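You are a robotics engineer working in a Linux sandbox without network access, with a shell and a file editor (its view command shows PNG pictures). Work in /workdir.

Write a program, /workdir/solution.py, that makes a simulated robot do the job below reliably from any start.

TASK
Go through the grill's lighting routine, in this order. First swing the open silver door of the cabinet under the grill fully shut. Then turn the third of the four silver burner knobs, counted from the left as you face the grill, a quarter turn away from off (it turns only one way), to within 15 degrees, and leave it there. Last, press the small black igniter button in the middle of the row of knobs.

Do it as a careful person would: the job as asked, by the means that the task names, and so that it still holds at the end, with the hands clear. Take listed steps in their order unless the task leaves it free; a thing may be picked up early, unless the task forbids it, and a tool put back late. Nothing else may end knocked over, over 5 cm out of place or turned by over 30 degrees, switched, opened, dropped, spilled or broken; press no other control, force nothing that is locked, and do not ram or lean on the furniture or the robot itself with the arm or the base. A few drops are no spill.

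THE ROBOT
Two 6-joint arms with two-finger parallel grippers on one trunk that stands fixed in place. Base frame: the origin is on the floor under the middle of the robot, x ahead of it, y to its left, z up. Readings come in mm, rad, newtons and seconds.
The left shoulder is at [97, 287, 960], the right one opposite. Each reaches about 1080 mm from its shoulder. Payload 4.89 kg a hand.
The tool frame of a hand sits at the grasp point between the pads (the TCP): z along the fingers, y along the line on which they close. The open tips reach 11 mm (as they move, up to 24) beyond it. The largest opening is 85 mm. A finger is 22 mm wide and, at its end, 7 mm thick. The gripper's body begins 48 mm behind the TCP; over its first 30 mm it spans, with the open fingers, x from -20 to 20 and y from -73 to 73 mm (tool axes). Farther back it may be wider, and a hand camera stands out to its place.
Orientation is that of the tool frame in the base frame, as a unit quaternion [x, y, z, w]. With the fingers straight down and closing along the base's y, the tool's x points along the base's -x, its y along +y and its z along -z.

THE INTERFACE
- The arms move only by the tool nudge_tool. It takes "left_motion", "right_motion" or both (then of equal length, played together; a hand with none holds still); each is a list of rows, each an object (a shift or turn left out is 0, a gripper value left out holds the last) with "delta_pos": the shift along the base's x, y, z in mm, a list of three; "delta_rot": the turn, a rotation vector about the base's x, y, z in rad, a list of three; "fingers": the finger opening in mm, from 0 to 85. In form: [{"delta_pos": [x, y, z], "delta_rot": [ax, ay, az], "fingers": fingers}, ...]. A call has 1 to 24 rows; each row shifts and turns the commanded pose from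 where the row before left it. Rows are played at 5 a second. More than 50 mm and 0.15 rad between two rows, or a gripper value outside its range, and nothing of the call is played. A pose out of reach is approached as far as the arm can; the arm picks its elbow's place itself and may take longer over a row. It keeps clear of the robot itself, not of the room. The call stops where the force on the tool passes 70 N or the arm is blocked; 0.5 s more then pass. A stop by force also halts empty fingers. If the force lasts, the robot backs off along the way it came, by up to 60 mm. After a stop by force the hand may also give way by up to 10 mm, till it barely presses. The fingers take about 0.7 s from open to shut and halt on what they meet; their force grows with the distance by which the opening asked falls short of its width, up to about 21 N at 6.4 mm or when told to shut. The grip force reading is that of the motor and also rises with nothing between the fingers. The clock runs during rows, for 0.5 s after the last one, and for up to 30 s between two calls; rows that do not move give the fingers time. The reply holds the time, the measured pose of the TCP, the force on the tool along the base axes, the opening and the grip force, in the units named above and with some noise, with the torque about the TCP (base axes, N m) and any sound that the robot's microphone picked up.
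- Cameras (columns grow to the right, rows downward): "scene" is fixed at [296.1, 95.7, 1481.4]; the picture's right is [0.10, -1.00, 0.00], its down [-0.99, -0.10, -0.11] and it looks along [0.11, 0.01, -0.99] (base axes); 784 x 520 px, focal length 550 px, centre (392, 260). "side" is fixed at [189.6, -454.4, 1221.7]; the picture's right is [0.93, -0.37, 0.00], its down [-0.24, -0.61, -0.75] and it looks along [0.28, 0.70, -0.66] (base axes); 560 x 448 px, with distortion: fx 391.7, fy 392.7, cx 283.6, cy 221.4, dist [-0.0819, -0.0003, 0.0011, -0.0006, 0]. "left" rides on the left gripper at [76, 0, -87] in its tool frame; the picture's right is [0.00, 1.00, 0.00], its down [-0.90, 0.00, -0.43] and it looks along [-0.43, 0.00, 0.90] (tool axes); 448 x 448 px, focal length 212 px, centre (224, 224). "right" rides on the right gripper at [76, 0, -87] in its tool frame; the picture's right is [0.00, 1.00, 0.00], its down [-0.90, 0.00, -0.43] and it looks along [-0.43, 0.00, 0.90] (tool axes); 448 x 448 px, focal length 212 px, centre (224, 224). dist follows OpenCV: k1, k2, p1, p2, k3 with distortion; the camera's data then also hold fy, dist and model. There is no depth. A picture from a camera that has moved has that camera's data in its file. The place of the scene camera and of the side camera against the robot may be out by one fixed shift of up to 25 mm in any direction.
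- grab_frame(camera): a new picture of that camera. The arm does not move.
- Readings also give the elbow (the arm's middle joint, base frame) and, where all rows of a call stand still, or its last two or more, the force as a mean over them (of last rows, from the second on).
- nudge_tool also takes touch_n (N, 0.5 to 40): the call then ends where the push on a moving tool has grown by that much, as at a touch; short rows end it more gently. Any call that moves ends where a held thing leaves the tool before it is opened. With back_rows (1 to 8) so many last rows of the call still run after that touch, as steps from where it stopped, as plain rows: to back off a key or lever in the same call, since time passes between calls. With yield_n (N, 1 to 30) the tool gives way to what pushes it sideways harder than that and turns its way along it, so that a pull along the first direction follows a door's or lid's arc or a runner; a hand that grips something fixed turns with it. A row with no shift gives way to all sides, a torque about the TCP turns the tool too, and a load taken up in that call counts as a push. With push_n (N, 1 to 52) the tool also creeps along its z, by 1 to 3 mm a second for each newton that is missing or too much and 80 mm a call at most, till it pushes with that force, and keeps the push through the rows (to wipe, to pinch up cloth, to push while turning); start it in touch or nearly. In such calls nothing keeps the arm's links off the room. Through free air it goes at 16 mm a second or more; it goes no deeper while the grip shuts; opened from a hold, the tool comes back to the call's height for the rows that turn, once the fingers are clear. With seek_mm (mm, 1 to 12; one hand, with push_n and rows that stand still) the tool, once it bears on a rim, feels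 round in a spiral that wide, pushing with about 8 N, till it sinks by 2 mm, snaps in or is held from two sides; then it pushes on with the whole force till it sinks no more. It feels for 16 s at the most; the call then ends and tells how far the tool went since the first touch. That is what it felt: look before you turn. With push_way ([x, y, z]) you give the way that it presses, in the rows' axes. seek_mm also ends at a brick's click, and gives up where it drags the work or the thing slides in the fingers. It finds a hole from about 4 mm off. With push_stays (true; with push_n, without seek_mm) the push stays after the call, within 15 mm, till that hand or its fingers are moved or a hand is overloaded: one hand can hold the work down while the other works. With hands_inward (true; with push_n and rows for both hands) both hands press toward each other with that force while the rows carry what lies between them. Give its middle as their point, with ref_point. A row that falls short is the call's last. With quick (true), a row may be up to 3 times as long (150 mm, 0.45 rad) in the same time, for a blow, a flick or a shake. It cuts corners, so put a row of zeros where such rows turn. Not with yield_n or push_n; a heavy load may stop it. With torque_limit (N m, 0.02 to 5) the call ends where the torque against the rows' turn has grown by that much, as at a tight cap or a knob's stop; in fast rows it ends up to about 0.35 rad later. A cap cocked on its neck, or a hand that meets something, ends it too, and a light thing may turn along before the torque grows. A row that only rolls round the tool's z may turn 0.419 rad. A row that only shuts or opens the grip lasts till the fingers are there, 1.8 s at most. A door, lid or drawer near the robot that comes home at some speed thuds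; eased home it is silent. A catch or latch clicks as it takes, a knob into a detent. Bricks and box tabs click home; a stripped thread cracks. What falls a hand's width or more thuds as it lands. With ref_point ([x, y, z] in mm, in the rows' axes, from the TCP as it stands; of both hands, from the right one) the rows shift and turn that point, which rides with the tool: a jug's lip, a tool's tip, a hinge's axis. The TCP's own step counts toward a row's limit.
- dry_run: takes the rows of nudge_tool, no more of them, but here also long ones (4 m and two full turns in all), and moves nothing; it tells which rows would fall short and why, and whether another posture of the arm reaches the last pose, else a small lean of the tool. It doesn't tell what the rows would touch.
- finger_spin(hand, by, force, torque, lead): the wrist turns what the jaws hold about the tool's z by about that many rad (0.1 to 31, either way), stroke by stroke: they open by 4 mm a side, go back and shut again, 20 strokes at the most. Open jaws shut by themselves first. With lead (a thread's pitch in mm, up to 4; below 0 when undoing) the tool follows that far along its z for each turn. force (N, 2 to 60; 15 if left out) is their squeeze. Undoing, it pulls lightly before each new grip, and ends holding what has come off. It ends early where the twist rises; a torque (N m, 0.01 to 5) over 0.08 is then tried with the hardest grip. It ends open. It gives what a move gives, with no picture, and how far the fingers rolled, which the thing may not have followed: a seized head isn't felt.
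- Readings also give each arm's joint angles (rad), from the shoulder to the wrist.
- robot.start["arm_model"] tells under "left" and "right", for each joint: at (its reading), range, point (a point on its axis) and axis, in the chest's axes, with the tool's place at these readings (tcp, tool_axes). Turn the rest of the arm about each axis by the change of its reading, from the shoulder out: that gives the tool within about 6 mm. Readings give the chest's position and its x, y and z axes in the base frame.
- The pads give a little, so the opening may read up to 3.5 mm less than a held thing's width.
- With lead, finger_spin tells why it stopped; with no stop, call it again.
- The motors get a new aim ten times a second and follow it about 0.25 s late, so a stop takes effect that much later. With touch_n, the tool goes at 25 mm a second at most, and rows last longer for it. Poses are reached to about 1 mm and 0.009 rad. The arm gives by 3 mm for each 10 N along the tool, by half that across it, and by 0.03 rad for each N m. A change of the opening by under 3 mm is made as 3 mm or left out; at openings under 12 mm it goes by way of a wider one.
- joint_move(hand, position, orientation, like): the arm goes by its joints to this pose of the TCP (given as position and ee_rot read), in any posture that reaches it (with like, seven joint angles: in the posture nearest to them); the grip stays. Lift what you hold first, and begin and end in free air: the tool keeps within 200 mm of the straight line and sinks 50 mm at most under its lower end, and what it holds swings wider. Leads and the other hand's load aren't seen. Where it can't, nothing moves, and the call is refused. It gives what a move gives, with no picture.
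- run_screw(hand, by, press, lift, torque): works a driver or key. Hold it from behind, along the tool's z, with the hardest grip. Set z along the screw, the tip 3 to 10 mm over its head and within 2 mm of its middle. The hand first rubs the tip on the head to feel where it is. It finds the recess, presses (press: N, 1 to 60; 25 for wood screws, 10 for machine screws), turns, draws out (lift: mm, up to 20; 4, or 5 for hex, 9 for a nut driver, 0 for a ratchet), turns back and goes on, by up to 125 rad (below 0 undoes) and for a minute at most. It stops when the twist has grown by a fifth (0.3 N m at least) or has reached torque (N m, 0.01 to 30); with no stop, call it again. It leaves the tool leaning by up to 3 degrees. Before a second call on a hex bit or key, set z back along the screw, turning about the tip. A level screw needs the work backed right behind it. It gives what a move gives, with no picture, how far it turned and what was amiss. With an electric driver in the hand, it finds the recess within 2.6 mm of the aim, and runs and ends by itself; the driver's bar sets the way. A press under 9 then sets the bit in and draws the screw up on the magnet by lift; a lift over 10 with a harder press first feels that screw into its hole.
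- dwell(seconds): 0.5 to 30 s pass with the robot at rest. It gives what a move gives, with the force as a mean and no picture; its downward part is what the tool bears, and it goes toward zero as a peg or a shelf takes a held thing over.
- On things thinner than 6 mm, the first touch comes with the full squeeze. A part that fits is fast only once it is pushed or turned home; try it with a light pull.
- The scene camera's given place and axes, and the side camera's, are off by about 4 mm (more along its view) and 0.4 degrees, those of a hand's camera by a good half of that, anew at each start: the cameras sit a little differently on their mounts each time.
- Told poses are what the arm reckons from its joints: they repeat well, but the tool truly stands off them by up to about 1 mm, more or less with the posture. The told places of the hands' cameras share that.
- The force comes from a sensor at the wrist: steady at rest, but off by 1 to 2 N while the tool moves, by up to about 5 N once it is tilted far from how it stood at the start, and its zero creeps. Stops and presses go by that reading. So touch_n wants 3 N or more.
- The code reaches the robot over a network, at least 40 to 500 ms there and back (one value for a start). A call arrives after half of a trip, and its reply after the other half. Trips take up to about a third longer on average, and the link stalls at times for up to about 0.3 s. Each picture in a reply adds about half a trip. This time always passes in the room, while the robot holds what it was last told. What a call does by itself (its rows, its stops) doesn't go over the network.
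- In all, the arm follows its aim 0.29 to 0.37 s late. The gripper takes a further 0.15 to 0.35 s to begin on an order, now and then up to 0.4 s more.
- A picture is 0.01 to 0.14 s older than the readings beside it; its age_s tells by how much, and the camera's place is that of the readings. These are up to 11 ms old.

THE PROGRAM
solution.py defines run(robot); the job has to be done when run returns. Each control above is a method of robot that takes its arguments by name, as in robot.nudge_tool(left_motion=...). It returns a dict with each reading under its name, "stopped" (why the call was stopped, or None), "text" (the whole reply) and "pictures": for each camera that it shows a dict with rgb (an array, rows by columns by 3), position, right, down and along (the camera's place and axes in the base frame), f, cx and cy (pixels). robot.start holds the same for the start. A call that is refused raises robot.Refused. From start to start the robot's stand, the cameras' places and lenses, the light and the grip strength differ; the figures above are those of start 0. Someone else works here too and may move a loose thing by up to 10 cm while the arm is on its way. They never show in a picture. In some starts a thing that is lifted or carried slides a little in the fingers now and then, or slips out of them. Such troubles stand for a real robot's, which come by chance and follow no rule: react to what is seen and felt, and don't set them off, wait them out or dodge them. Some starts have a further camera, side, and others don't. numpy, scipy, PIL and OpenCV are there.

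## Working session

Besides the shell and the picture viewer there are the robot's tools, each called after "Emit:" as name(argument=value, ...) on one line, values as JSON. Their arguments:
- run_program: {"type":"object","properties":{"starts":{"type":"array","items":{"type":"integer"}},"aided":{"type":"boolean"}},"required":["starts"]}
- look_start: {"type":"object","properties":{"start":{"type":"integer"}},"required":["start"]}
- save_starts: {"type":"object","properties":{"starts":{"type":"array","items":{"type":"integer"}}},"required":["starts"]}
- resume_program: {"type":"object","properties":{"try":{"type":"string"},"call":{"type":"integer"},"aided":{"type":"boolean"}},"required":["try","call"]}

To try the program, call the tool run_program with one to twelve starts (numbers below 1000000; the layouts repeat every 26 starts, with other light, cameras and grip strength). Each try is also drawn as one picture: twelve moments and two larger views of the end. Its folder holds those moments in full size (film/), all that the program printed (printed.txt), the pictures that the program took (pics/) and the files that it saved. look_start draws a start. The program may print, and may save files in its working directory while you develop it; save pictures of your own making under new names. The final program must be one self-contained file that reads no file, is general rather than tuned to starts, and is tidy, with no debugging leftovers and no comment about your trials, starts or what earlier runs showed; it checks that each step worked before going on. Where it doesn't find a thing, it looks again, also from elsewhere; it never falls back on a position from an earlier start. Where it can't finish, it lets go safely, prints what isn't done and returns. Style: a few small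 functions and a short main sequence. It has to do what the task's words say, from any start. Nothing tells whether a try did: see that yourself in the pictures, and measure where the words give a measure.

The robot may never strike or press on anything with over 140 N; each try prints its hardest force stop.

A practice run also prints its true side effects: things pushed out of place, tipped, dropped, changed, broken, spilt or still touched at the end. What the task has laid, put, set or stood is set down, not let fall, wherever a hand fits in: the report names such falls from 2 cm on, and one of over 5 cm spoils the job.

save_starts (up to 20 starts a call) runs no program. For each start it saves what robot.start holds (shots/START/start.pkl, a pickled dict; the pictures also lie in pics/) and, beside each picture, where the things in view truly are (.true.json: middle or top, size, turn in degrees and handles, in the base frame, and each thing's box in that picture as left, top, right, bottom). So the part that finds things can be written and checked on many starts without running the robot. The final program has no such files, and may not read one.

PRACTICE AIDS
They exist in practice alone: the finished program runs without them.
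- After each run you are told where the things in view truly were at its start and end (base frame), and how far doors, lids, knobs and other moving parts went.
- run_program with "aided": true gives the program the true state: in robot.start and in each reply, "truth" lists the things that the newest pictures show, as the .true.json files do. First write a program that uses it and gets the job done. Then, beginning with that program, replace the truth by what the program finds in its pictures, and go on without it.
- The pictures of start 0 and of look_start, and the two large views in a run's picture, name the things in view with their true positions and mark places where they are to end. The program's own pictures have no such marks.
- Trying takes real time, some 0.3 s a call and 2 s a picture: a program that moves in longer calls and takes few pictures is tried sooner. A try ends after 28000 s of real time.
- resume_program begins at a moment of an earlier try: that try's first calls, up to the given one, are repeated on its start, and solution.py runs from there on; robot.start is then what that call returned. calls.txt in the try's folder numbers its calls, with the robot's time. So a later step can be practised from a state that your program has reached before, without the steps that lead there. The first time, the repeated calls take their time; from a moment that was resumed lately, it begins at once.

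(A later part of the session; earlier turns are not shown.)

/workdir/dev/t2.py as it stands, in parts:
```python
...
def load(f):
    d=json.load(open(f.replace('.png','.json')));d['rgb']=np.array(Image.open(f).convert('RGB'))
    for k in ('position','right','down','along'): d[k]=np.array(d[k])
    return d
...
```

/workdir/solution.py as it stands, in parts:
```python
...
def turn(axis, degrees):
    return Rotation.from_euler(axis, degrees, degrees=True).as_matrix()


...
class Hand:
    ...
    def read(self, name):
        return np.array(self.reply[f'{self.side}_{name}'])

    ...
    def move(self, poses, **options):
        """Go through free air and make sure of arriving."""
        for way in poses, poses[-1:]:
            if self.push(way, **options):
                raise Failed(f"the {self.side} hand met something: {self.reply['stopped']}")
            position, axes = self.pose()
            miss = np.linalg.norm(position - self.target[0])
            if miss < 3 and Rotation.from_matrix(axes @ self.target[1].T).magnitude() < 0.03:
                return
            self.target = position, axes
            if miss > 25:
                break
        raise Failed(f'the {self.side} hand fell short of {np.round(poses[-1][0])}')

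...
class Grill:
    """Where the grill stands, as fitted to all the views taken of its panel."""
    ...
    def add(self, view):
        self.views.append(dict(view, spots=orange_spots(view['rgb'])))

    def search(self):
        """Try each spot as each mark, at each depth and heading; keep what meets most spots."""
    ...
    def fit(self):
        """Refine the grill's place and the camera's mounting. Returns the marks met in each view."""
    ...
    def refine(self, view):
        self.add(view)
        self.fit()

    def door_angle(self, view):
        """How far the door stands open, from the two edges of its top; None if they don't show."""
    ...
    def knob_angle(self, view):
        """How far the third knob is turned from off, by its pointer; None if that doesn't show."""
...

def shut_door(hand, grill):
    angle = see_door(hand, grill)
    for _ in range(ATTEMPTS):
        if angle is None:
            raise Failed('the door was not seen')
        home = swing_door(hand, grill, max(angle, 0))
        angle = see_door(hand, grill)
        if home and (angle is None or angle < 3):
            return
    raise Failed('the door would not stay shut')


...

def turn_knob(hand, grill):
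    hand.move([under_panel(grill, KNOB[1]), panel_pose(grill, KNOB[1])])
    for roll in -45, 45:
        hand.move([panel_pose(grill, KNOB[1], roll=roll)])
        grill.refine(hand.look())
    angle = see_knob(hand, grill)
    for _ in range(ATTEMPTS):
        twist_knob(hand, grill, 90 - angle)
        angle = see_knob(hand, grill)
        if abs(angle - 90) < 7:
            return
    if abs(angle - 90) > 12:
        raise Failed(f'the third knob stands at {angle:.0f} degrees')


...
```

```bash
cd /workdir && python - <<'EOF'
s=open('solution.py').read()
s=s.replace('''        """Go through free air and make sure of arriving."""
        for way in poses, poses[-1:]:
''','''        """Go through free air and make sure of arriving; a small miss is corrected once."""
        for way, tolerance in (poses, 1.8), (poses[-1:], 3):
''')
s=s.replace("if miss < 3 and Rotation","if miss < tolerance and Rotation")
s=s.replace('''def shut_door(hand, grill):
''','''def shut_door(hand, grill):
    """Swing the door till it is felt to be home and no longer seen to stand open."""
''')
s=s.replace('''def turn_knob(hand, grill):
''','''def turn_knob(hand, grill):
    """Twist the third knob till its pointer is seen at a quarter turn."""
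''')
open('solution.py','w').write(s)
EOF
cat > dev/t7.py <<'EOF'
from t2 import *
fs=sorted(glob.glob('/workdir/runs/009_start104/pics/*_right.png'))[1:];V=[load(f) for f in fs]
blank=lambda v,c=90:dict(v,rgb=np.full_like(v['rgb'],c))
noise=lambda v:dict(v,rgb=np.random.default_rng(1).integers(0,255,v['rgb'].shape).astype(np.uint8))
g=Grill();g.add(blank(V[0]));g.add(blank(V[1]));print('blank search',g.search())
g=Grill();g.add(noise(V[0]));g.add(noise(V[1]));print('noise search',g.search(),[len(m) for m in g.fit()])
g=Grill();g.add(blank(V[0]));g.add(V[1]);print('one blank',g.search(),[len(m) for m in g.fit()])
g=Grill();g.add(V[0]);g.add(V[1]);g.search();g.fit();g.refine(blank(V[2]));g.refine(noise(V[3]))
print(g.origin,g.door_angle(blank(V[2])),g.door_angle(blank(V[2],0)),g.door_angle(noise(V[2])),g.knob_angle(blank(V[6])),g.door_angle(V[2]),g.door_angle(V[3]))
EOF
cd dev && python t7.py && cd .. && python -m pyflakes solution.py 2>&1 | head; awk 'length>115' solution.py; sed -n 1,205p solution.py | sed -n 45,110p; sed -n 330,420p solution.py
```

```text
blank search False
noise search True [1, 1]
one blank True [0, 6]
[551.14667259 250.49232469 746.86110851] None None None None 93.5 -0.5
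python3.13: No module named pyflakes
    """Tool axes with the fingers pitched down from level and the camera underneath."""
    return turn('z', heading) @ turn('y', 90 + pitch)


class Hand:
    """One arm, moved through poses (position, axes) in the base frame."""

    def __init__(self, robot, side):
        self.robot, self.side, self.reply = robot, side, robot.start
        self.target = self.pose()
        self.clicked = False

    def read(self, name):
        return np.array(self.reply[f'{self.side}_{name}'])

    def pose(self):
        return self.read('position'), Rotation.from_quat(self.read('ee_rot')).as_matrix()

    def rows_to(self, pose, step):
        shift = np.subtract(pose[0], self.target[0])
        swing = Rotation.from_matrix(pose[1] @ self.target[1].T).as_rotvec()
        count = int(max(np.linalg.norm(shift) / step, np.linalg.norm(swing) / 0.12)) + 1
        self.target = np.array(pose[0], float), pose[1]
        return [{'delta_pos': (shift / count).tolist(), 'delta_rot': (swing / count).tolist()}] * count

    def push(self, poses, step=35, fingers=None, **limits):
        """Head through the poses, step mm a row. Returns whether something stopped the hand."""
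        rows = [row for pose in poses for row in self.rows_to(pose, step)]
        if fingers is not None:
            rows = [dict(row, fingers=fingers) for row in rows]
        for first in range(0, len(rows), 24):
            self.reply = self.robot.nudge_tool(**{f'{self.side}_motion': rows[first:first + 24]}, **limits)
            self.clicked |= 'click' in str(self.reply.get('heard'))
            if self.reply['stopped']:
                self.target = self.pose()
                return True
        return False

    def move(self, poses, **options):
        """Go through free air and make sure of arriving; a small miss is corrected once."""
        for way, tolerance in (poses, 1.8), (poses[-1:], 3):
            if self.push(way, **options):
                raise Failed(f"the {self.side} hand met something: {self.reply['stopped']}")
            position, axes = self.pose()
            miss = np.linalg.norm(position - self.target[0])
            if miss < tolerance and Rotation.from_matrix(axes @ self.target[1].T).magnitude() < 0.03:
                return
            self.target = position, axes
            if miss > 25:
                break
        raise Failed(f'the {self.side} hand fell short of {np.round(poses[-1][0])}')

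    def grip(self, opening):
        self.push([self.target], fingers=opening)
        return float(self.read('opening'))

    def look(self):
        return self.robot.grab_frame(camera=self.side)['pictures'][self.side]


def orangeness(rgb):
    """How much more orange each pixel is than its surroundings."""
    red, green, blue = cv2.split(cv2.GaussianBlur(rgb.astype(np.float32), (0, 0), 1))
    return cv2.morphologyEx(np.minimum(red - green, green - blue), cv2.MORPH_TOPHAT, np.ones((11, 11)))


            return angle
    raise Failed("the third knob's pointer was not seen")


def twist_knob(hand, grill, degrees):
    """Grip the third knob, turn it anticlockwise about its own axis and let go."""
    rolls = np.linspace(degrees / 2, -degrees / 2, 19)
    hand.move([panel_pose(grill, KNOB[1], roll=rolls[0])])
    blocked = hand.push([panel_pose(grill, KNOB[1], 2, rolls[0])], step=5, touch_n=8)
    if not blocked and abs(hand.grip(SHUT) - KNOB_WIDTH) < 6:
        hand.push([panel_pose(grill, KNOB[1], 2, roll) for roll in rolls], torque_limit=1.5)
    if hand.grip(OPEN) < OPEN - 10:
        raise Failed('the fingers did not let go of the knob')
    position, axes = hand.target
    hand.move([(grill.point([KNOB[0] - STAND_OFF, *grill.local(position)[1:]]), axes)])


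def turn_knob(hand, grill):
    """Twist the third knob till its pointer is seen at a quarter turn."""
    hand.move([under_panel(grill, KNOB[1]), panel_pose(grill, KNOB[1])])
    for roll in -45, 45:
        hand.move([panel_pose(grill, KNOB[1], roll=roll)])
        grill.refine(hand.look())
    angle = see_knob(hand, grill)
    for _ in range(ATTEMPTS):
        twist_knob(hand, grill, 90 - angle)
        angle = see_knob(hand, grill)
        if abs(angle - 90) < 7:
            return
    if abs(angle - 90) > 12:
        raise Failed(f'the third knob stands at {angle:.0f} degrees')


def press_igniter(hand, grill):
    """Touch the button with the shut fingertips and press it in, harder if it does not click."""
    axes = pointing(0, TILT)
    for force in 35, 50, 50:
        hand.move([panel_pose(grill, IGNITER[1])], fingers=OPEN)
        grill.refine(hand.look())
        hand.grip(SHUT)
        hand.clicked = False
        if hand.push([grill.pose(IGNITER + [14, 0, 6] - axes @ TIP_EDGE, axes)], step=2, touch_n=6):
            hand.push([hand.target] * 8, push_n=force)
            hand.target = hand.pose()
        hand.move([panel_pose(grill, IGNITER[1])])
        if hand.clicked:
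            return
    raise Failed('the igniter did not click')


def stand_clear(hand, grill):
    """Take the hand away and look whether the door and the knob still stand as they were left."""
    hand.move([under_panel(grill, IGNITER[1]), grill.pose([-128, -108, 170], pointing(0, 55))], fingers=OPEN)
    view = hand.look()
    door, knob = grill.door_angle(view), grill.knob_angle(view)
    if door is not None and door > 4:
        raise Failed(f'the door has come open by {door:.0f} degrees')
    if knob is not None and abs(knob - 90) > 15:
        raise Failed(f'the third knob has moved to {knob:.0f} degrees')


def let_go(hand):
    """Open the fingers and draw back along them."""
    try:
        if hand.read('opening') > 10:
            hand.grip(OPEN)
        position, axes = hand.target
        hand.push([(position - 50 * axes[:, 2], axes)], step=5, touch_n=15)
    except hand.robot.Refused as refusal:
        print(f'Could not draw back: {refusal}')


def run(robot):
    left, right, grill = Hand(robot, 'left'), Hand(robot, 'right'), Grill()
    to_do = [find_grill, shut_door, turn_knob, press_igniter, stand_clear]
    try:
        raise_hands(left, right)
        while to_do:
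            to_do[0](right, grill)
            to_do.pop(0)
        print('Done: the door is shut, the third knob is at a quarter turn and the igniter was pressed.')
    except (Failed, robot.Refused) as trouble:
        let_go(right)
        print(f"Stopped: {trouble}. Not done: {', '.join(step.__name__.replace('_', ' ') for step in to_do)}.")
```

```bash
cd /workdir && sed -i 's|"""Open the fingers and draw back along them."""|"""Release whatever the fingers hold and draw back along them."""|' solution.py && cp solution.py dev/main3.py && md5sum solution.py
```

```text
f657ac3d9ddfc57885c193f030c5f69f  solution.py
```

Emit:
run_program(starts=[211,312,417,528,633,749,856,964,1077,1186,1293,1409])

```text
start 211: the program ran to its end; ended at 96 s after 42 calls; force stops 0; side effects: none; picture: runs/012_start211/film.png
truly, at the start (base frame, mm): right cabinet door middle [472.0, -106.0, 338.0], turned to 93.2 degrees (shut 0.0, open 115.0); third burner knob middle [527.0, 92.0, 748.0], turned to 0.0 degrees (shut 0.0, open 180.0); igniter button middle [534.0, 200.0, 748.0], slid to -0.0 (shut 0.0, open 5.0); battery cover middle [567.0, -184.0, 813.0], turned to -0.0 degrees (shut 0.0, open 100.0); second burner knob middle [527.0, 308.0, 748.0], turned to 0.0 degrees (shut 0.0, open 180.0); fourth burner knob middle [527.0, -58.0, 748.0], turned to 0.0 degrees (shut 0.0, open 180.0); first burner knob middle [527.0, 458.0, 748.0], turned to 0.0 degrees (shut 0.0, open 180.0); left cooking grate middle [850.0, 371.0, 889.0], turned -90.0 degrees; flame tent middle [850.0, 308.0, 816.0], turned -90.0 degrees; flame tent middle [850.0, -58.0, 816.0], turned -90.0 degrees; flame tent middle [850.0, 458.0, 816.0], turned -90.0 degrees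; right cooking grate middle [850.0, 29.0, 889.0], turned -90.0 degrees; flame tent middle [850.0, 92.0, 816.0], turned -90.0 degrees; cast iron griddle middle [870.0, -330.0, 902.0], turned 0.0 degrees
truly, at the end (base frame, mm): right cabinet door middle [609.0, 36.0, 338.0], turned to -0.0 degrees (shut 0.0, open 115.0); third burner knob middle [527.0, 92.0, 748.0], turned to 90.4 degrees (shut 0.0, open 180.0); igniter button middle [534.0, 200.0, 748.0], slid to -0.0 (shut 0.0, open 5.0); fourth burner knob middle [527.0, -58.0, 748.0], turned to 0.0 degrees (shut 0.0, open 180.0); first burner knob middle [527.0, 458.0, 748.0], turned to 0.0 degrees (shut 0.0, open 180.0); second burner knob middle [527.0, 308.0, 748.0], turned to 0.0 degrees (shut 0.0, open 180.0); battery cover middle [567.0, -184.0, 813.0], turned to -0.0 degrees (shut 0.0, open 100.0); wire brush middle [668.0, 820.0, 880.0], turned -88.0 degrees; steel grill tongs middle [506.0, 885.0, 875.0], turned -90.0 degrees; right cooking grate middle [850.0, 29.0, 889.0], turned -90.0 degrees; flame tent middle [850.0, 92.0, 816.0], turned -90.0 degrees
truly, parts that move: right cabinet door turns from 0 (shut) to 115 (open) degrees: 93.2 at the start, -0 to 93.2 on the way, -0 at the end; third burner knob turns from 0 (shut) to 180 (open) degrees: 0 at the start, 0 to 90.4 on the way, 90.4 at the end; igniter button slides from 0 (shut) to 5 (open) mm: -0 at the start, -0 to 5 on the way, -0 at the end; battery cover turns from 0 (shut) to 100 (open) degrees: -0 at the start, -0 to -0 on the way, -0 at the end; second burner knob turns from 0 (shut) to 180 (open) degrees: 0 at the start, 0 to 0 on the way, 0 at the end; fourth burner knob turns from 0 (shut) to 180 (open) degrees: 0 at the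 start, 0 to 0 on the way, 0 at the end; first burner knob turns from 0 (shut) to 180 (open) degrees: 0 at the start, 0 to 0 on the way, 0 at the end; left cabinet door turns from 0 (shut) to 115 (open) degrees: 0 at the start, 0 to 0 on the way, 0 at the end
Done: the door is shut, the third knob is at a quarter turn and the igniter was pressed.

start 312: the program ran to its end; ended at 90 s after 42 calls; force stops 0; side effects: none; picture: runs/012_start312/film.png
truly, at the start (base frame, mm): right cabinet door middle [472.0, -56.0, 338.0], turned to 93.2 degrees (shut 0.0, open 115.0); third burner knob middle [527.0, 142.0, 748.0], turned to 0.0 degrees (shut 0.0, open 180.0); igniter button middle [534.0, 250.0, 748.0], slid to -0.0 (shut 0.0, open 5.0); battery cover middle [567.0, -134.0, 813.0], turned to -0.0 degrees (shut 0.0, open 100.0); fourth burner knob middle [527.0, -8.0, 748.0], turned to 0.0 degrees (shut 0.0, open 180.0); first burner knob middle [527.0, 508.0, 748.0], turned to 0.0 degrees (shut 0.0, open 180.0); second burner knob middle [527.0, 358.0, 748.0], turned to 0.0 degrees (shut 0.0, open 180.0); flame tent middle [850.0, -8.0, 816.0], turned -90.0 degrees; right cooking grate middle [850.0, 79.0, 889.0], turned -90.0 degrees; left cooking grate middle [850.0, 421.0, 889.0], turned -90.0 degrees; flame tent middle [850.0, 142.0, 816.0], turned -90.0 degrees; flame tent middle [850.0, 508.0, 816.0], turned -90.0 degrees; flame tent middle [850.0, 358.0, 816.0], turned -90.0 degrees; cast iron griddle middle [870.0, -280.0, 902.0], turned 0.0 degrees; wire brush middle [668.0, 870.0, 880.0], turned -88.0 degrees
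truly, at the end (base frame, mm): right cabinet door middle [609.0, 86.0, 338.0], turned to -0.0 degrees (shut 0.0, open 115.0); third burner knob middle [527.0, 142.0, 748.0], turned to 89.7 degrees (shut 0.0, open 180.0); igniter button middle [534.0, 250.0, 748.0], slid to -0.0 (shut 0.0, open 5.0); fourth burner knob middle [527.0, -8.0, 748.0], turned to 0.0 degrees (shut 0.0, open 180.0); first burner knob middle [527.0, 508.0, 748.0], turned to 0.0 degrees (shut 0.0, open 180.0); second burner knob middle [527.0, 358.0, 748.0], turned to 0.0 degrees (shut 0.0, open 180.0); battery cover middle [567.0, -134.0, 813.0], turned to -0.0 degrees (shut 0.0, open 100.0); right cooking grate middle [850.0, 79.0, 889.0], turned -90.0 degrees; wire brush middle [668.0, 870.0, 880.0], turned -88.0 degrees; flame tent middle [850.0, 142.0, 816.0], turned -90.0 degrees
truly, parts that move: right cabinet door turns from 0 (shut) to 115 (open) degrees: 93.2 at the start, -0 to 93.2 on the way, -0 at the end; third burner knob turns from 0 (shut) to 180 (open) degrees: 0 at the start, 0 to 89.8 on the way, 89.7 at the end; igniter button slides from 0 (shut) to 5 (open) mm: -0 at the start, -0 to 5 on the way, -0 at the end; battery cover turns from 0 (shut) to 100 (open) degrees: -0 at the start, -0 to -0 on the way, -0 at the end; fourth burner knob turns from 0 (shut) to 180 (open) degrees: 0 at the start, 0 to 0 on the way, 0 at the end; first burner knob turns from 0 (shut) to 180 (open) degrees: 0 at the start, 0 to 0 on the way, 0 at the end; second burner knob turns from 0 (shut) to 180 (open) degrees: 0 at the start, 0 to 0 on the way, 0 at the end; left cabinet door turns from 0 (shut) to 115 (open) degrees: 0 at the start, 0 to 0 on the way, 0 at the end
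Done: the door is shut, the third knob is at a quarter turn and the igniter was pressed.

start 417: the program ran to its end; ended at 95 s after 43 calls; force stops 0; side effects: none; picture: runs/012_start417/film.png
truly, at the start (base frame, mm): right cabinet door middle [572.0, -156.0, 338.0], turned to 93.2 degrees (shut 0.0, open 115.0); third burner knob middle [627.0, 42.0, 748.0], turned to 0.0 degrees (shut 0.0, open 180.0); igniter button middle [634.0, 150.0, 748.0], slid to -0.0 (shut 0.0, open 5.0); battery cover middle [667.0, -234.0, 813.0], turned to -0.0 degrees (shut 0.0, open 100.0); first burner knob middle [627.0, 408.0, 748.0], turned to 0.0 degrees (shut 0.0, open 180.0); second burner knob middle [627.0, 258.0, 748.0], turned to 0.0 degrees (shut 0.0, open 180.0); fourth burner knob middle [627.0, -108.0, 748.0], turned to 0.0 degrees (shut 0.0, open 180.0); flame tent middle [950.0, -108.0, 816.0], turned -90.0 degrees; cast iron griddle middle [970.0, -380.0, 902.0], turned 0.0 degrees; left cooking grate middle [950.0, 321.0, 889.0], turned -90.0 degrees; right cooking grate middle [950.0, -21.0, 889.0], turned -90.0 degrees; flame tent middle [950.0, 258.0, 816.0], turned -90.0 degrees; wire brush middle [768.0, 770.0, 880.0], turned -88.0 degrees; flame tent middle [950.0, 42.0, 816.0], turned -90.0 degrees
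truly, at the end (base frame, mm): right cabinet door middle [709.0, -14.0, 338.0], turned to -0.0 degrees (shut 0.0, open 115.0); third burner knob middle [627.0, 42.0, 748.0], turned to 89.2 degrees (shut 0.0, open 180.0); igniter button middle [634.0, 150.0, 748.0], slid to -0.0 (shut 0.0, open 5.0); fourth burner knob middle [627.0, -108.0, 748.0], turned to 0.0 degrees (shut 0.0, open 180.0); second burner knob middle [627.0, 258.0, 748.0], turned to 0.0 degrees (shut 0.0, open 180.0); battery cover middle [667.0, -234.0, 813.0], turned to -0.0 degrees (shut 0.0, open 100.0); first burner knob middle [627.0, 408.0, 748.0], turned to 0.0 degrees (shut 0.0, open 180.0); steel grill tongs middle [606.0, 835.0, 875.0], turned -90.0 degrees; right cooking grate middle [950.0, -21.0, 889.0], turned -90.0 degrees; wire brush middle [768.0, 770.0, 880.0], turned -88.0 degrees; flame tent middle [950.0, 42.0, 816.0], turned -90.0 degrees
truly, parts that move: right cabinet door turns from 0 (shut) to 115 (open) degrees: 93.2 at the start, -0 to 93.2 on the way, -0 at the end; third burner knob turns from 0 (shut) to 180 (open) degrees: 0 at the start, 0 to 89.2 on the way, 89.2 at the end; igniter button slides from 0 (shut) to 5 (open) mm: -0 at the start, -0 to 5 on the way, -0 at the end; battery cover turns from 0 (shut) to 100 (open) degrees: -0 at the start, -0 to -0 on the way, -0 at the end; first burner knob turns from 0 (shut) to 180 (open) degrees: 0 at the start, 0 to 0 on the way, 0 at the end; second burner knob turns from 0 (shut) to 180 (open) degrees: 0 at the start, 0 to 0 on the way, 0 at the end; fourth burner knob turns from 0 (shut) to 180 (open) degrees: 0 at the start, 0 to 0 on the way, 0 at the end; left cabinet door turns from 0 (shut) to 115 (open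) degrees: 0 at the start, 0 to 0 on the way, 0 at the end
Done: the door is shut, the third knob is at a quarter turn and the igniter was pressed.

start 528: the program ran to its end; ended at 90 s after 42 calls; force stops 0; side effects: none; picture: runs/012_start528/film.png
truly, at the start (base frame, mm): right cabinet door middle [472.0, -56.0, 338.0], turned to 93.2 degrees (shut 0.0, open 115.0); third burner knob middle [527.0, 142.0, 748.0], turned to 0.0 degrees (shut 0.0, open 180.0); igniter button middle [534.0, 250.0, 748.0], slid to -0.0 (shut 0.0, open 5.0); battery cover middle [567.0, -134.0, 813.0], turned to -0.0 degrees (shut 0.0, open 100.0); first burner knob middle [527.0, 508.0, 748.0], turned to 0.0 degrees (shut 0.0, open 180.0); fourth burner knob middle [527.0, -8.0, 748.0], turned to 0.0 degrees (shut 0.0, open 180.0); right cooking grate middle [850.0, 79.0, 889.0], turned -90.0 degrees; flame tent middle [850.0, -8.0, 816.0], turned -90.0 degrees; second burner knob middle [527.0, 358.0, 748.0], turned to 0.0 degrees (shut 0.0, open 180.0); left cooking grate middle [850.0, 421.0, 889.0], turned -90.0 degrees; flame tent middle [850.0, 508.0, 816.0], turned -90.0 degrees; flame tent middle [850.0, 142.0, 816.0], turned -90.0 degrees; flame tent middle [850.0, 358.0, 816.0], turned -90.0 degrees; wire brush middle [668.0, 870.0, 880.0], turned -88.0 degrees; cast iron griddle middle [870.0, -280.0, 902.0], turned 0.0 degrees; steel grill tongs middle [506.0, 935.0, 875.0], turned -90.0 degrees
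truly, at the end (base frame, mm): right cabinet door middle [609.0, 86.0, 338.0], turned to -0.0 degrees (shut 0.0, open 115.0); third burner knob middle [527.0, 142.0, 748.0], turned to 90.8 degrees (shut 0.0, open 180.0); igniter button middle [534.0, 250.0, 748.0], slid to -0.0 (shut 0.0, open 5.0); fourth burner knob middle [527.0, -8.0, 748.0], turned to 0.0 degrees (shut 0.0, open 180.0); first burner knob middle [527.0, 508.0, 748.0], turned to 0.0 degrees (shut 0.0, open 180.0); second burner knob middle [527.0, 358.0, 748.0], turned to 0.0 degrees (shut 0.0, open 180.0); battery cover middle [567.0, -134.0, 813.0], turned to -0.0 degrees (shut 0.0, open 100.0); right cooking grate middle [850.0, 79.0, 889.0], turned -90.0 degrees; wire brush middle [668.0, 870.0, 880.0], turned -88.0 degrees; flame tent middle [850.0, 142.0, 816.0], turned -90.0 degrees
truly, parts that move: right cabinet door turns from 0 (shut) to 115 (open) degrees: 93.2 at the start, -0 to 93.2 on the way, -0 at the end; third burner knob turns from 0 (shut) to 180 (open) degrees: 0 at the start, 0 to 90.8 on the way, 90.8 at the end; igniter button slides from 0 (shut) to 5 (open) mm: -0 at the start, -0 to 5 on the way, -0 at the end; battery cover turns from 0 (shut) to 100 (open) degrees: -0 at the start, -0 to -0 on the way, -0 at the end; first burner knob turns from 0 (shut) to 180 (open) degrees: 0 at the start, 0 to 0 on the way, 0 at the end; fourth burner knob turns from 0 (shut) to 180 (open) degrees: 0 at the start, 0 to 0 on the way, 0 at the end; second burner knob turns from 0 (shut) to 180 (open) degrees: 0 at the start, 0 to 0 on the way, 0 at the end; left cabinet door turns from 0 (shut) to 115 (open) degrees: 0 at the start, 0 to 0 on the way, 0 at the end
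Done: the door is shut, the third knob is at a quarter turn and the igniter was pressed.

start 633: the program ran to its end; ended at 102 s after 42 calls; force stops 0; side effects: none; picture: runs/012_start633/film.png
truly, at the start (base frame, mm): right cabinet door middle [572.0, -156.0, 338.0], turned to 93.2 degrees (shut 0.0, open 115.0); third burner knob middle [627.0, 42.0, 748.0], turned to 0.0 degrees (shut 0.0, open 180.0); igniter button middle [634.0, 150.0, 748.0], slid to -0.0 (shut 0.0, open 5.0); battery cover middle [667.0, -234.0, 813.0], turned to -0.0 degrees (shut 0.0, open 100.0); fourth burner knob middle [627.0, -108.0, 748.0], turned to 0.0 degrees (shut 0.0, open 180.0); first burner knob middle [627.0, 408.0, 748.0], turned to 0.0 degrees (shut 0.0, open 180.0); second burner knob middle [627.0, 258.0, 748.0], turned to 0.0 degrees (shut 0.0, open 180.0); flame tent middle [950.0, -108.0, 816.0], turned -90.0 degrees; left cooking grate middle [950.0, 321.0, 889.0], turned -90.0 degrees; right cooking grate middle [950.0, -21.0, 889.0], turned -90.0 degrees; flame tent middle [950.0, 408.0, 816.0], turned -90.0 degrees; flame tent middle [950.0, 258.0, 816.0], turned -90.0 degrees; flame tent middle [950.0, 42.0, 816.0], turned -90.0 degrees; wire brush middle [768.0, 770.0, 880.0], turned -88.0 degrees
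truly, at the end (base frame, mm): right cabinet door middle [709.0, -14.0, 338.0], turned to -0.0 degrees (shut 0.0, open 115.0); third burner knob middle [627.0, 42.0, 748.0], turned to 90.2 degrees (shut 0.0, open 180.0); igniter button middle [634.0, 150.0, 748.0], slid to -0.0 (shut 0.0, open 5.0); fourth burner knob middle [627.0, -108.0, 748.0], turned to 0.0 degrees (shut 0.0, open 180.0); second burner knob middle [627.0, 258.0, 748.0], turned to 0.0 degrees (shut 0.0, open 180.0); battery cover middle [667.0, -234.0, 813.0], turned to -0.0 degrees (shut 0.0, open 100.0); first burner knob middle [627.0, 408.0, 748.0], turned to 0.0 degrees (shut 0.0, open 180.0); steel grill tongs middle [606.0, 835.0, 875.0], turned -90.0 degrees; right cooking grate middle [950.0, -21.0, 889.0], turned -90.0 degrees; flame tent middle [950.0, 42.0, 816.0], turned -90.0 degrees; wire brush middle [768.0, 770.0, 880.0], turned -88.0 degrees
truly, parts that move: right cabinet door turns from 0 (shut) to 115 (open) degrees: 93.2 at the start, -0 to 93.2 on the way, -0 at the end; third burner knob turns from 0 (shut) to 180 (open) degrees: 0 at the start, 0 to 90.2 on the way, 90.2 at the end; igniter button slides from 0 (shut) to 5 (open) mm: -0 at the start, -0 to 5 on the way, -0 at the end; battery cover turns from 0 (shut) to 100 (open) degrees: -0 at the start, -0 to -0 on the way, -0 at the end; fourth burner knob turns from 0 (shut) to 180 (open) degrees: 0 at the start, 0 to 0 on the way, 0 at the end; first burner knob turns from 0 (shut) to 180 (open) degrees: 0 at the start, 0 to 0 on the way, 0 at the end; second burner knob turns from 0 (shut) to 180 (open) degrees: 0 at the start, 0 to 0 on the way, 0 at the end; left cabinet door turns from 0 (shut) to 115 (open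) degrees: 0 at the start, 0 to 0 on the way, 0 at the end
Done: the door is shut, the third knob is at a quarter turn and the igniter was pressed.

start 749: the program ran to its end; ended at 94 s after 42 calls; force stops 0; side effects: none; picture: runs/012_start749/film.png
truly, at the start (base frame, mm): right cabinet door middle [572.0, -106.0, 338.0], turned to 93.2 degrees (shut 0.0, open 115.0); third burner knob middle [627.0, 92.0, 748.0], turned to 0.0 degrees (shut 0.0, open 180.0); igniter button middle [634.0, 200.0, 748.0], slid to -0.0 (shut 0.0, open 5.0); battery cover middle [667.0, -184.0, 813.0], turned to -0.0 degrees (shut 0.0, open 100.0); fourth burner knob middle [627.0, -58.0, 748.0], turned to 0.0 degrees (shut 0.0, open 180.0); first burner knob middle [627.0, 458.0, 748.0], turned to 0.0 degrees (shut 0.0, open 180.0); second burner knob middle [627.0, 308.0, 748.0], turned to 0.0 degrees (shut 0.0, open 180.0); left cooking grate middle [950.0, 371.0, 889.0], turned -90.0 degrees; right cooking grate middle [950.0, 29.0, 889.0], turned -90.0 degrees; flame tent middle [950.0, 458.0, 816.0], turned -90.0 degrees; flame tent middle [950.0, 308.0, 816.0], turned -90.0 degrees; cast iron griddle middle [970.0, -330.0, 902.0], turned 0.0 degrees; wire brush middle [768.0, 820.0, 880.0], turned -88.0 degrees
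truly, at the end (base frame, mm): right cabinet door middle [709.0, 36.0, 338.0], turned to -0.0 degrees (shut 0.0, open 115.0); third burner knob middle [627.0, 92.0, 748.0], turned to 90.3 degrees (shut 0.0, open 180.0); igniter button middle [634.0, 200.0, 748.0], slid to -0.0 (shut 0.0, open 5.0); fourth burner knob middle [627.0, -58.0, 748.0], turned to 0.0 degrees (shut 0.0, open 180.0); second burner knob middle [627.0, 308.0, 748.0], turned to 0.0 degrees (shut 0.0, open 180.0); first burner knob middle [627.0, 458.0, 748.0], turned to 0.0 degrees (shut 0.0, open 180.0); battery cover middle [667.0, -184.0, 813.0], turned to -0.0 degrees (shut 0.0, open 100.0); right cooking grate middle [950.0, 29.0, 889.0], turned -90.0 degrees; flame tent middle [950.0, 92.0, 816.0], turned -90.0 degrees; steel grill tongs middle [606.0, 885.0, 875.0], turned -90.0 degrees
truly, parts that move: right cabinet door turns from 0 (shut) to 115 (open) degrees: 93.2 at the start, -0 to 93.2 on the way, -0 at the end; third burner knob turns from 0 (shut) to 180 (open) degrees: 0 at the start, 0 to 90.3 on the way, 90.3 at the end; igniter button slides from 0 (shut) to 5 (open) mm: -0 at the start, -0 to 5 on the way, -0 at the end; battery cover turns from 0 (shut) to 100 (open) degrees: -0 at the start, -0 to -0 on the way, -0 at the end; fourth burner knob turns from 0 (shut) to 180 (open) degrees: 0 at the start, 0 to 0 on the way, 0 at the end; first burner knob turns from 0 (shut) to 180 (open) degrees: 0 at the start, 0 to 0 on the way, 0 at the end; second burner knob turns from 0 (shut) to 180 (open) degrees: 0 at the start, 0 to 0 on the way, 0 at the end; left cabinet door turns from 0 (shut) to 115 (open) degrees: 0 at the start, 0 to 0 on the way, 0 at the end
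Done: the door is shut, the third knob is at a quarter turn and the igniter was pressed.

start 856: the program ran to its end; ended at 92 s after 42 calls; force stops 0; side effects: none; picture: runs/012_start856/film.png
truly, at the start (base frame, mm): right cabinet door middle [472.0, -106.0, 338.0], turned to 93.2 degrees (shut 0.0, open 115.0); third burner knob middle [527.0, 92.0, 748.0], turned to 0.0 degrees (shut 0.0, open 180.0); igniter button middle [534.0, 200.0, 748.0], slid to -0.0 (shut 0.0, open 5.0); second burner knob middle [527.0, 308.0, 748.0], turned to 0.0 degrees (shut 0.0, open 180.0); battery cover middle [567.0, -184.0, 813.0], turned to -0.0 degrees (shut 0.0, open 100.0); fourth burner knob middle [527.0, -58.0, 748.0], turned to 0.0 degrees (shut 0.0, open 180.0); first burner knob middle [527.0, 458.0, 748.0], turned to 0.0 degrees (shut 0.0, open 180.0); right cooking grate middle [850.0, 29.0, 889.0], turned -90.0 degrees; flame tent middle [850.0, -58.0, 816.0], turned -90.0 degrees; flame tent middle [850.0, 92.0, 816.0], turned -90.0 degrees; left cooking grate middle [850.0, 371.0, 889.0], turned -90.0 degrees; cast iron griddle middle [870.0, -330.0, 902.0], turned 0.0 degrees
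truly, at the end (base frame, mm): right cabinet door middle [609.0, 36.0, 338.0], turned to -0.0 degrees (shut 0.0, open 115.0); third burner knob middle [527.0, 92.0, 748.0], turned to 91.8 degrees (shut 0.0, open 180.0); igniter button middle [534.0, 200.0, 748.0], slid to -0.0 (shut 0.0, open 5.0); fourth burner knob middle [527.0, -58.0, 748.0], turned to 0.0 degrees (shut 0.0, open 180.0); first burner knob middle [527.0, 458.0, 748.0], turned to 0.0 degrees (shut 0.0, open 180.0); second burner knob middle [527.0, 308.0, 748.0], turned to 0.0 degrees (shut 0.0, open 180.0); battery cover middle [567.0, -184.0, 813.0], turned to -0.0 degrees (shut 0.0, open 100.0); wire brush middle [668.0, 820.0, 880.0], turned -88.0 degrees; steel grill tongs middle [506.0, 885.0, 875.0], turned -90.0 degrees; right cooking grate middle [850.0, 29.0, 889.0], turned -90.0 degrees; flame tent middle [850.0, 92.0, 816.0], turned -90.0 degrees
truly, parts that move: right cabinet door turns from 0 (shut) to 115 (open) degrees: 93.2 at the start, -0 to 93.2 on the way, -0 at the end; third burner knob turns from 0 (shut) to 180 (open) degrees: 0 at the start, 0 to 91.8 on the way, 91.8 at the end; igniter button slides from 0 (shut) to 5 (open) mm: -0 at the start, -0 to 5 on the way, -0 at the end; second burner knob turns from 0 (shut) to 180 (open) degrees: 0 at the start, 0 to 0 on the way, 0 at the end; battery cover turns from 0 (shut) to 100 (open) degrees: -0 at the start, -0 to -0 on the way, -0 at the end; fourth burner knob turns from 0 (shut) to 180 (open) degrees: 0 at the start, 0 to 0 on the way, 0 at the end; first burner knob turns from 0 (shut) to 180 (open) degrees: 0 at the start, 0 to 0 on the way, 0 at the end; left cabinet door turns from 0 (shut) to 115 (open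) degrees: 0 at the start, 0 to 0 on the way, 0 at the end
Done: the door is shut, the third knob is at a quarter turn and the igniter was pressed.

start 964: the program ran to its end; ended at 101 s after 42 calls; force stops 0; side effects: none; picture: runs/012_start964/film.png
truly, at the start (base frame, mm): right cabinet door middle [572.0, -106.0, 338.0], turned to 93.2 degrees (shut 0.0, open 115.0); third burner knob middle [627.0, 92.0, 748.0], turned to 0.0 degrees (shut 0.0, open 180.0); igniter button middle [634.0, 200.0, 748.0], slid to -0.0 (shut 0.0, open 5.0); battery cover middle [667.0, -184.0, 813.0], turned to -0.0 degrees (shut 0.0, open 100.0); second burner knob middle [627.0, 308.0, 748.0], turned to 0.0 degrees (shut 0.0, open 180.0); first burner knob middle [627.0, 458.0, 748.0], turned to 0.0 degrees (shut 0.0, open 180.0); fourth burner knob middle [627.0, -58.0, 748.0], turned to 0.0 degrees (shut 0.0, open 180.0); left cooking grate middle [950.0, 371.0, 889.0], turned -90.0 degrees; flame tent middle [950.0, 308.0, 816.0], turned -90.0 degrees; flame tent middle [950.0, 458.0, 816.0], turned -90.0 degrees
truly, at the end (base frame, mm): right cabinet door middle [709.0, 36.0, 338.0], turned to -0.0 degrees (shut 0.0, open 115.0); third burner knob middle [627.0, 92.0, 748.0], turned to 90.7 degrees (shut 0.0, open 180.0); igniter button middle [634.0, 200.0, 748.0], slid to -0.0 (shut 0.0, open 5.0); fourth burner knob middle [627.0, -58.0, 748.0], turned to 0.0 degrees (shut 0.0, open 180.0); second burner knob middle [627.0, 308.0, 748.0], turned to 0.0 degrees (shut 0.0, open 180.0); battery cover middle [667.0, -184.0, 813.0], turned to -0.0 degrees (shut 0.0, open 100.0); first burner knob middle [627.0, 458.0, 748.0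], turned to 0.0 degrees (shut 0.0, open 180.0); right cooking grate middle [950.0, 29.0, 889.0], turned -90.0 degrees; flame tent middle [950.0, 92.0, 816.0], turned -90.0 degrees; steel grill tongs middle [606.0, 885.0, 875.0], turned -90.0 degrees
truly, parts that move: right cabinet door turns from 0 (shut) to 115 (open) degrees: 93.2 at the start, -0 to 93.2 on the way, -0 at the end; third burner knob turns from 0 (shut) to 180 (open) degrees: 0 at the start, 0 to 90.7 on the way, 90.7 at the end; igniter button slides from 0 (shut) to 5 (open) mm: -0 at the start, -0 to 5 on the way, -0 at the end; battery cover turns from 0 (shut) to 100 (open) degrees: -0 at the start, -0 to -0 on the way, -0 at the end; second burner knob turns from 0 (shut) to 180 (open) degrees: 0 at the start, 0 to 0 on the way, 0 at the end; first burner knob turns from 0 (shut) to 180 (open) degrees: 0 at the start, 0 to 0 on the way, 0 at the end; fourth burner knob turns from 0 (shut) to 180 (open) degrees: 0 at the start, 0 to 0 on the way, 0 at the end; left cabinet door turns from 0 (shut) to 115 (open) degrees: 0 at the start, 0 to 0 on the way, 0 at the end
Done: the door is shut, the third knob is at a quarter turn and the igniter was pressed.

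start 1077: the program ran to its end; ended at 95 s after 42 calls; force stops 0; side effects: none; picture: runs/012_start1077/film.png
truly, at the start (base frame, mm): right cabinet door middle [472.0, -106.0, 338.0], turned to 93.2 degrees (shut 0.0, open 115.0); third burner knob middle [527.0, 92.0, 748.0], turned to 0.0 degrees (shut 0.0, open 180.0); igniter button middle [534.0, 200.0, 748.0], slid to -0.0 (shut 0.0, open 5.0); battery cover middle [567.0, -184.0, 813.0], turned to -0.0 degrees (shut 0.0, open 100.0); fourth burner knob middle [527.0, -58.0, 748.0], turned to 0.0 degrees (shut 0.0, open 180.0); first burner knob middle [527.0, 458.0, 748.0], turned to 0.0 degrees (shut 0.0, open 180.0); second burner knob middle [527.0, 308.0, 748.0], turned to 0.0 degrees (shut 0.0, open 180.0); flame tent middle [850.0, -58.0, 816.0], turned -90.0 degrees; right cooking grate middle [850.0, 29.0, 889.0], turned -90.0 degrees; flame tent middle [850.0, 92.0, 816.0], turned -90.0 degrees; left cooking grate middle [850.0, 371.0, 889.0], turned -90.0 degrees; flame tent middle [850.0, 458.0, 816.0], turned -90.0 degrees; flame tent middle [850.0, 308.0, 816.0], turned -90.0 degrees; wire brush middle [668.0, 820.0, 880.0], turned -88.0 degrees
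truly, at the end (base frame, mm): right cabinet door middle [609.0, 36.0, 338.0], turned to -0.0 degrees (shut 0.0, open 115.0); third burner knob middle [527.0, 92.0, 748.0], turned to 90.8 degrees (shut 0.0, open 180.0); igniter button middle [534.0, 200.0, 748.0], slid to -0.0 (shut 0.0, open 5.0); fourth burner knob middle [527.0, -58.0, 748.0], turned to 0.0 degrees (shut 0.0, open 180.0); first burner knob middle [527.0, 458.0, 748.0], turned to 0.0 degrees (shut 0.0, open 180.0); second burner knob middle [527.0, 308.0, 748.0], turned to 0.0 degrees (shut 0.0, open 180.0); battery cover middle [567.0, -184.0, 813.0], turned to -0.0 degrees (shut 0.0, open 100.0); wire brush middle [668.0, 820.0, 880.0], turned -88.0 degrees; steel grill tongs middle [506.0, 885.0, 875.0], turned -90.0 degrees; right cooking grate middle [850.0, 29.0, 889.0], turned -90.0 degrees; flame tent middle [850.0, 92.0, 816.0], turned -90.0 degrees
truly, parts that move: right cabinet door turns from 0 (shut) to 115 (open) degrees: 93.2 at the start, -0 to 93.2 on the way, -0 at the end; third burner knob turns from 0 (shut) to 180 (open) degrees: 0 at the start, 0 to 90.9 on the way, 90.8 at the end; igniter button slides from 0 (shut) to 5 (open) mm: -0 at the start, -0 to 5 on the way, -0 at the end; battery cover turns from 0 (shut) to 100 (open) degrees: -0 at the start, -0 to -0 on the way, -0 at the end; fourth burner knob turns from 0 (shut) to 180 (open) degrees: 0 at the start, 0 to 0 on the way, 0 at the end; first burner knob turns from 0 (shut) to 180 (open) degrees: 0 at the start, 0 to 0 on the way, 0 at the end; second burner knob turns from 0 (shut) to 180 (open) degrees: 0 at the start, 0 to 0 on the way, 0 at the end; left cabinet door turns from 0 (shut) to 115 (open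) degrees: 0 at the start, 0 to 0 on the way, 0 at the end
Done: the door is shut, the third knob is at a quarter turn and the igniter was pressed.

start 1186: the program ran to its end; ended at 94 s after 42 calls; force stops 0; side effects: none; picture: runs/012_start1186/film.png
truly, at the start (base frame, mm): right cabinet door middle [472.0, -56.0, 338.0], turned to 93.2 degrees (shut 0.0, open 115.0); third burner knob middle [527.0, 142.0, 748.0], turned to 0.0 degrees (shut 0.0, open 180.0); igniter button middle [534.0, 250.0, 748.0], slid to -0.0 (shut 0.0, open 5.0); second burner knob middle [527.0, 358.0, 748.0], turned to 0.0 degrees (shut 0.0, open 180.0); first burner knob middle [527.0, 508.0, 748.0], turned to 0.0 degrees (shut 0.0, open 180.0); battery cover middle [567.0, -133.0, 813.0], turned to -0.0 degrees (shut 0.0, open 100.0); fourth burner knob middle [527.0, -8.0, 748.0], turned to 0.0 degrees (shut 0.0, open 180.0); right cooking grate middle [850.0, 79.0, 889.0], turned -90.0 degrees; flame tent middle [850.0, -8.0, 816.0], turned -90.0 degrees; left cooking grate middle [850.0, 421.0, 889.0], turned -90.0 degrees; flame tent middle [850.0, 142.0, 816.0], turned -90.0 degrees; cast iron griddle middle [870.0, -280.0, 902.0], turned 0.0 degrees
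truly, at the end (base frame, mm): right cabinet door middle [609.0, 86.0, 338.0], turned to -0.0 degrees (shut 0.0, open 115.0); third burner knob middle [527.0, 142.0, 748.0], turned to 89.8 degrees (shut 0.0, open 180.0); igniter button middle [534.0, 250.0, 748.0], slid to -0.0 (shut 0.0, open 5.0); fourth burner knob middle [527.0, -8.0, 748.0], turned to 0.0 degrees (shut 0.0, open 180.0); first burner knob middle [527.0, 508.0, 748.0], turned to 0.0 degrees (shut 0.0, open 180.0); second burner knob middle [527.0, 358.0, 748.0], turned to 0.0 degrees (shut 0.0, open 180.0); battery cover middle [567.0, -133.0, 813.0], turned to -0.0 degrees (shut 0.0, open 100.0); right cooking grate middle [850.0, 79.0, 889.0], turned -90.0 degrees; flame tent middle [850.0, 142.0, 816.0], turned -90.0 degrees
truly, parts that move: right cabinet door turns from 0 (shut) to 115 (open) degrees: 93.2 at the start, -0 to 93.2 on the way, -0 at the end; third burner knob turns from 0 (shut) to 180 (open) degrees: 0 at the start, 0 to 89.8 on the way, 89.8 at the end; igniter button slides from 0 (shut) to 5 (open) mm: -0 at the start, -0 to 5 on the way, -0 at the end; second burner knob turns from 0 (shut) to 180 (open) degrees: 0 at the start, 0 to 0 on the way, 0 at the end; first burner knob turns from 0 (shut) to 180 (open) degrees: 0 at the start, 0 to 0 on the way, 0 at the end; battery cover turns from 0 (shut) to 100 (open) degrees: -0 at the start, -0 to -0 on the way, -0 at the end; fourth burner knob turns from 0 (shut) to 180 (open) degrees: 0 at the start, 0 to 0 on the way, 0 at the end; left cabinet door turns from 0 (shut) to 115 (open) degrees: 0 at the start, 0 to 0 on the way, 0 at the end
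Done: the door is shut, the third knob is at a quarter turn and the igniter was pressed.

start 1293: the program ran to its end; ended at 97 s after 43 calls; force stops 0; side effects: none; picture: runs/012_start1293/film.png
truly, at the start (base frame, mm): right cabinet door middle [472.0, -106.0, 338.0], turned to 93.2 degrees (shut 0.0, open 115.0); third burner knob middle [527.0, 92.0, 748.0], turned to 0.0 degrees (shut 0.0, open 180.0); igniter button middle [534.0, 200.0, 748.0], slid to -0.0 (shut 0.0, open 5.0); battery cover middle [567.0, -184.0, 813.0], turned to -0.0 degrees (shut 0.0, open 100.0); second burner knob middle [527.0, 308.0, 748.0], turned to 0.0 degrees (shut 0.0, open 180.0); fourth burner knob middle [527.0, -58.0, 748.0], turned to 0.0 degrees (shut 0.0, open 180.0); first burner knob middle [527.0, 458.0, 748.0], turned to 0.0 degrees (shut 0.0, open 180.0); left cooking grate middle [850.0, 371.0, 889.0], turned -90.0 degrees; flame tent middle [850.0, 308.0, 816.0], turned -90.0 degrees; flame tent middle [850.0, -58.0, 816.0], turned -90.0 degrees; flame tent middle [850.0, 458.0, 816.0], turned -90.0 degrees; right cooking grate middle [850.0, 29.0, 889.0], turned -90.0 degrees; cast iron griddle middle [870.0, -330.0, 902.0], turned 0.0 degrees; flame tent middle [850.0, 92.0, 816.0], turned -90.0 degrees; used drip pan middle [850.0, 200.0, 624.0], turned -90.0 degrees
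truly, at the end (base frame, mm): right cabinet door middle [609.0, 36.0, 338.0], turned to -0.0 degrees (shut 0.0, open 115.0); third burner knob middle [527.0, 92.0, 748.0], turned to 90.3 degrees (shut 0.0, open 180.0); igniter button middle [534.0, 200.0, 748.0], slid to -0.0 (shut 0.0, open 5.0); fourth burner knob middle [527.0, -58.0, 748.0], turned to 0.0 degrees (shut 0.0, open 180.0); first burner knob middle [527.0, 458.0, 748.0], turned to 0.0 degrees (shut 0.0, open 180.0); second burner knob middle [527.0, 308.0, 748.0], turned to 0.0 degrees (shut 0.0, open 180.0); battery cover middle [567.0, -184.0, 813.0], turned to -0.0 degrees (shut 0.0, open 100.0); wire brush middle [668.0, 820.0, 880.0], turned -88.0 degrees; steel grill tongs middle [506.0, 885.0, 875.0], turned -90.0 degrees; right cooking grate middle [850.0, 29.0, 889.0], turned -90.0 degrees; flame tent middle [850.0, 92.0, 816.0], turned -90.0 degrees
truly, parts that move: right cabinet door turns from 0 (shut) to 115 (open) degrees: 93.2 at the start, -0 to 93.2 on the way, -0 at the end; third burner knob turns from 0 (shut) to 180 (open) degrees: 0 at the start, 0 to 90.4 on the way, 90.3 at the end; igniter button slides from 0 (shut) to 5 (open) mm: -0 at the start, -0 to 5 on the way, -0 at the end; battery cover turns from 0 (shut) to 100 (open) degrees: -0 at the start, -0 to -0 on the way, -0 at the end; second burner knob turns from 0 (shut) to 180 (open) degrees: 0 at the start, 0 to 0 on the way, 0 at the end; fourth burner knob turns from 0 (shut) to 180 (open) degrees: 0 at the start, 0 to 0 on the way, 0 at the end; first burner knob turns from 0 (shut) to 180 (open) degrees: 0 at the start, 0 to 0 on the way, 0 at the end; left cabinet door turns from 0 (shut) to 115 (open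) degrees: 0 at the start, 0 to 0 on the way, 0 at the end
Done: the door is shut, the third knob is at a quarter turn and the igniter was pressed.

start 1409: the program ran to its end; ended at 102 s after 42 calls; force stops 0; side effects: none; picture: runs/012_start1409/film.png
truly, at the start (base frame, mm): right cabinet door middle [572.0, -156.0, 338.0], turned to 93.2 degrees (shut 0.0, open 115.0); third burner knob middle [627.0, 42.0, 748.0], turned to 0.0 degrees (shut 0.0, open 180.0); igniter button middle [634.0, 150.0, 748.0], slid to -0.0 (shut 0.0, open 5.0); battery cover middle [667.0, -234.0, 813.0], turned to -0.0 degrees (shut 0.0, open 100.0); first burner knob middle [627.0, 408.0, 748.0], turned to 0.0 degrees (shut 0.0, open 180.0); second burner knob middle [627.0, 258.0, 748.0], turned to 0.0 degrees (shut 0.0, open 180.0); fourth burner knob middle [627.0, -108.0, 748.0], turned to 0.0 degrees (shut 0.0, open 180.0); left cooking grate middle [950.0, 321.0, 889.0], turned -90.0 degrees; flame tent middle [950.0, 408.0, 816.0], turned -90.0 degrees; cast iron griddle middle [970.0, -380.0, 902.0], turned 0.0 degrees; flame tent middle [950.0, 258.0, 816.0], turned -90.0 degrees; flame tent middle [950.0, -108.0, 816.0], turned -90.0 degrees; right cooking grate middle [950.0, -21.0, 889.0], turned -90.0 degrees; wire brush middle [768.0, 770.0, 880.0], turned -88.0 degrees
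truly, at the end (base frame, mm): right cabinet door middle [709.0, -14.0, 338.0], turned to -0.0 degrees (shut 0.0, open 115.0); third burner knob middle [627.0, 42.0, 748.0], turned to 90.2 degrees (shut 0.0, open 180.0); igniter button middle [634.0, 150.0, 748.0], slid to -0.0 (shut 0.0, open 5.0); fourth burner knob middle [627.0, -108.0, 748.0], turned to 0.0 degrees (shut 0.0, open 180.0); second burner knob middle [627.0, 258.0, 748.0], turned to 0.0 degrees (shut 0.0, open 180.0); battery cover middle [667.0, -234.0, 813.0], turned to -0.0 degrees (shut 0.0, open 100.0); first burner knob middle [627.0, 408.0, 748.0], turned to 0.0 degrees (shut 0.0, open 180.0); steel grill tongs middle [606.0, 835.0, 875.0], turned -90.0 degrees; right cooking grate middle [950.0, -21.0, 889.0], turned -90.0 degrees; wire brush middle [768.0, 770.0, 880.0], turned -88.0 degrees; flame tent middle [950.0, 42.0, 816.0], turned -90.0 degrees
truly, parts that move: right cabinet door turns from 0 (shut) to 115 (open) degrees: 93.2 at the start, -0 to 93.2 on the way, -0 at the end; third burner knob turns from 0 (shut) to 180 (open) degrees: 0 at the start, 0 to 90.2 on the way, 90.2 at the end; igniter button slides from 0 (shut) to 5 (open) mm: -0 at the start, -0 to 5 on the way, -0 at the end; battery cover turns from 0 (shut) to 100 (open) degrees: -0 at the start, -0 to -0 on the way, -0 at the end; first burner knob turns from 0 (shut) to 180 (open) degrees: 0 at the start, 0 to 0 on the way, 0 at the end; second burner knob turns from 0 (shut) to 180 (open) degrees: 0 at the start, 0 to 0 on the way, 0 at the end; fourth burner knob turns from 0 (shut) to 180 (open) degrees: 0 at the start, 0 to 0 on the way, 0 at the end; left cabinet door turns from 0 (shut) to 115 (open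) degrees: 0 at the start, 0 to 0 on the way, 0 at the end
Done: the door is shut, the third knob is at a quarter turn and the igniter was pressed.
```

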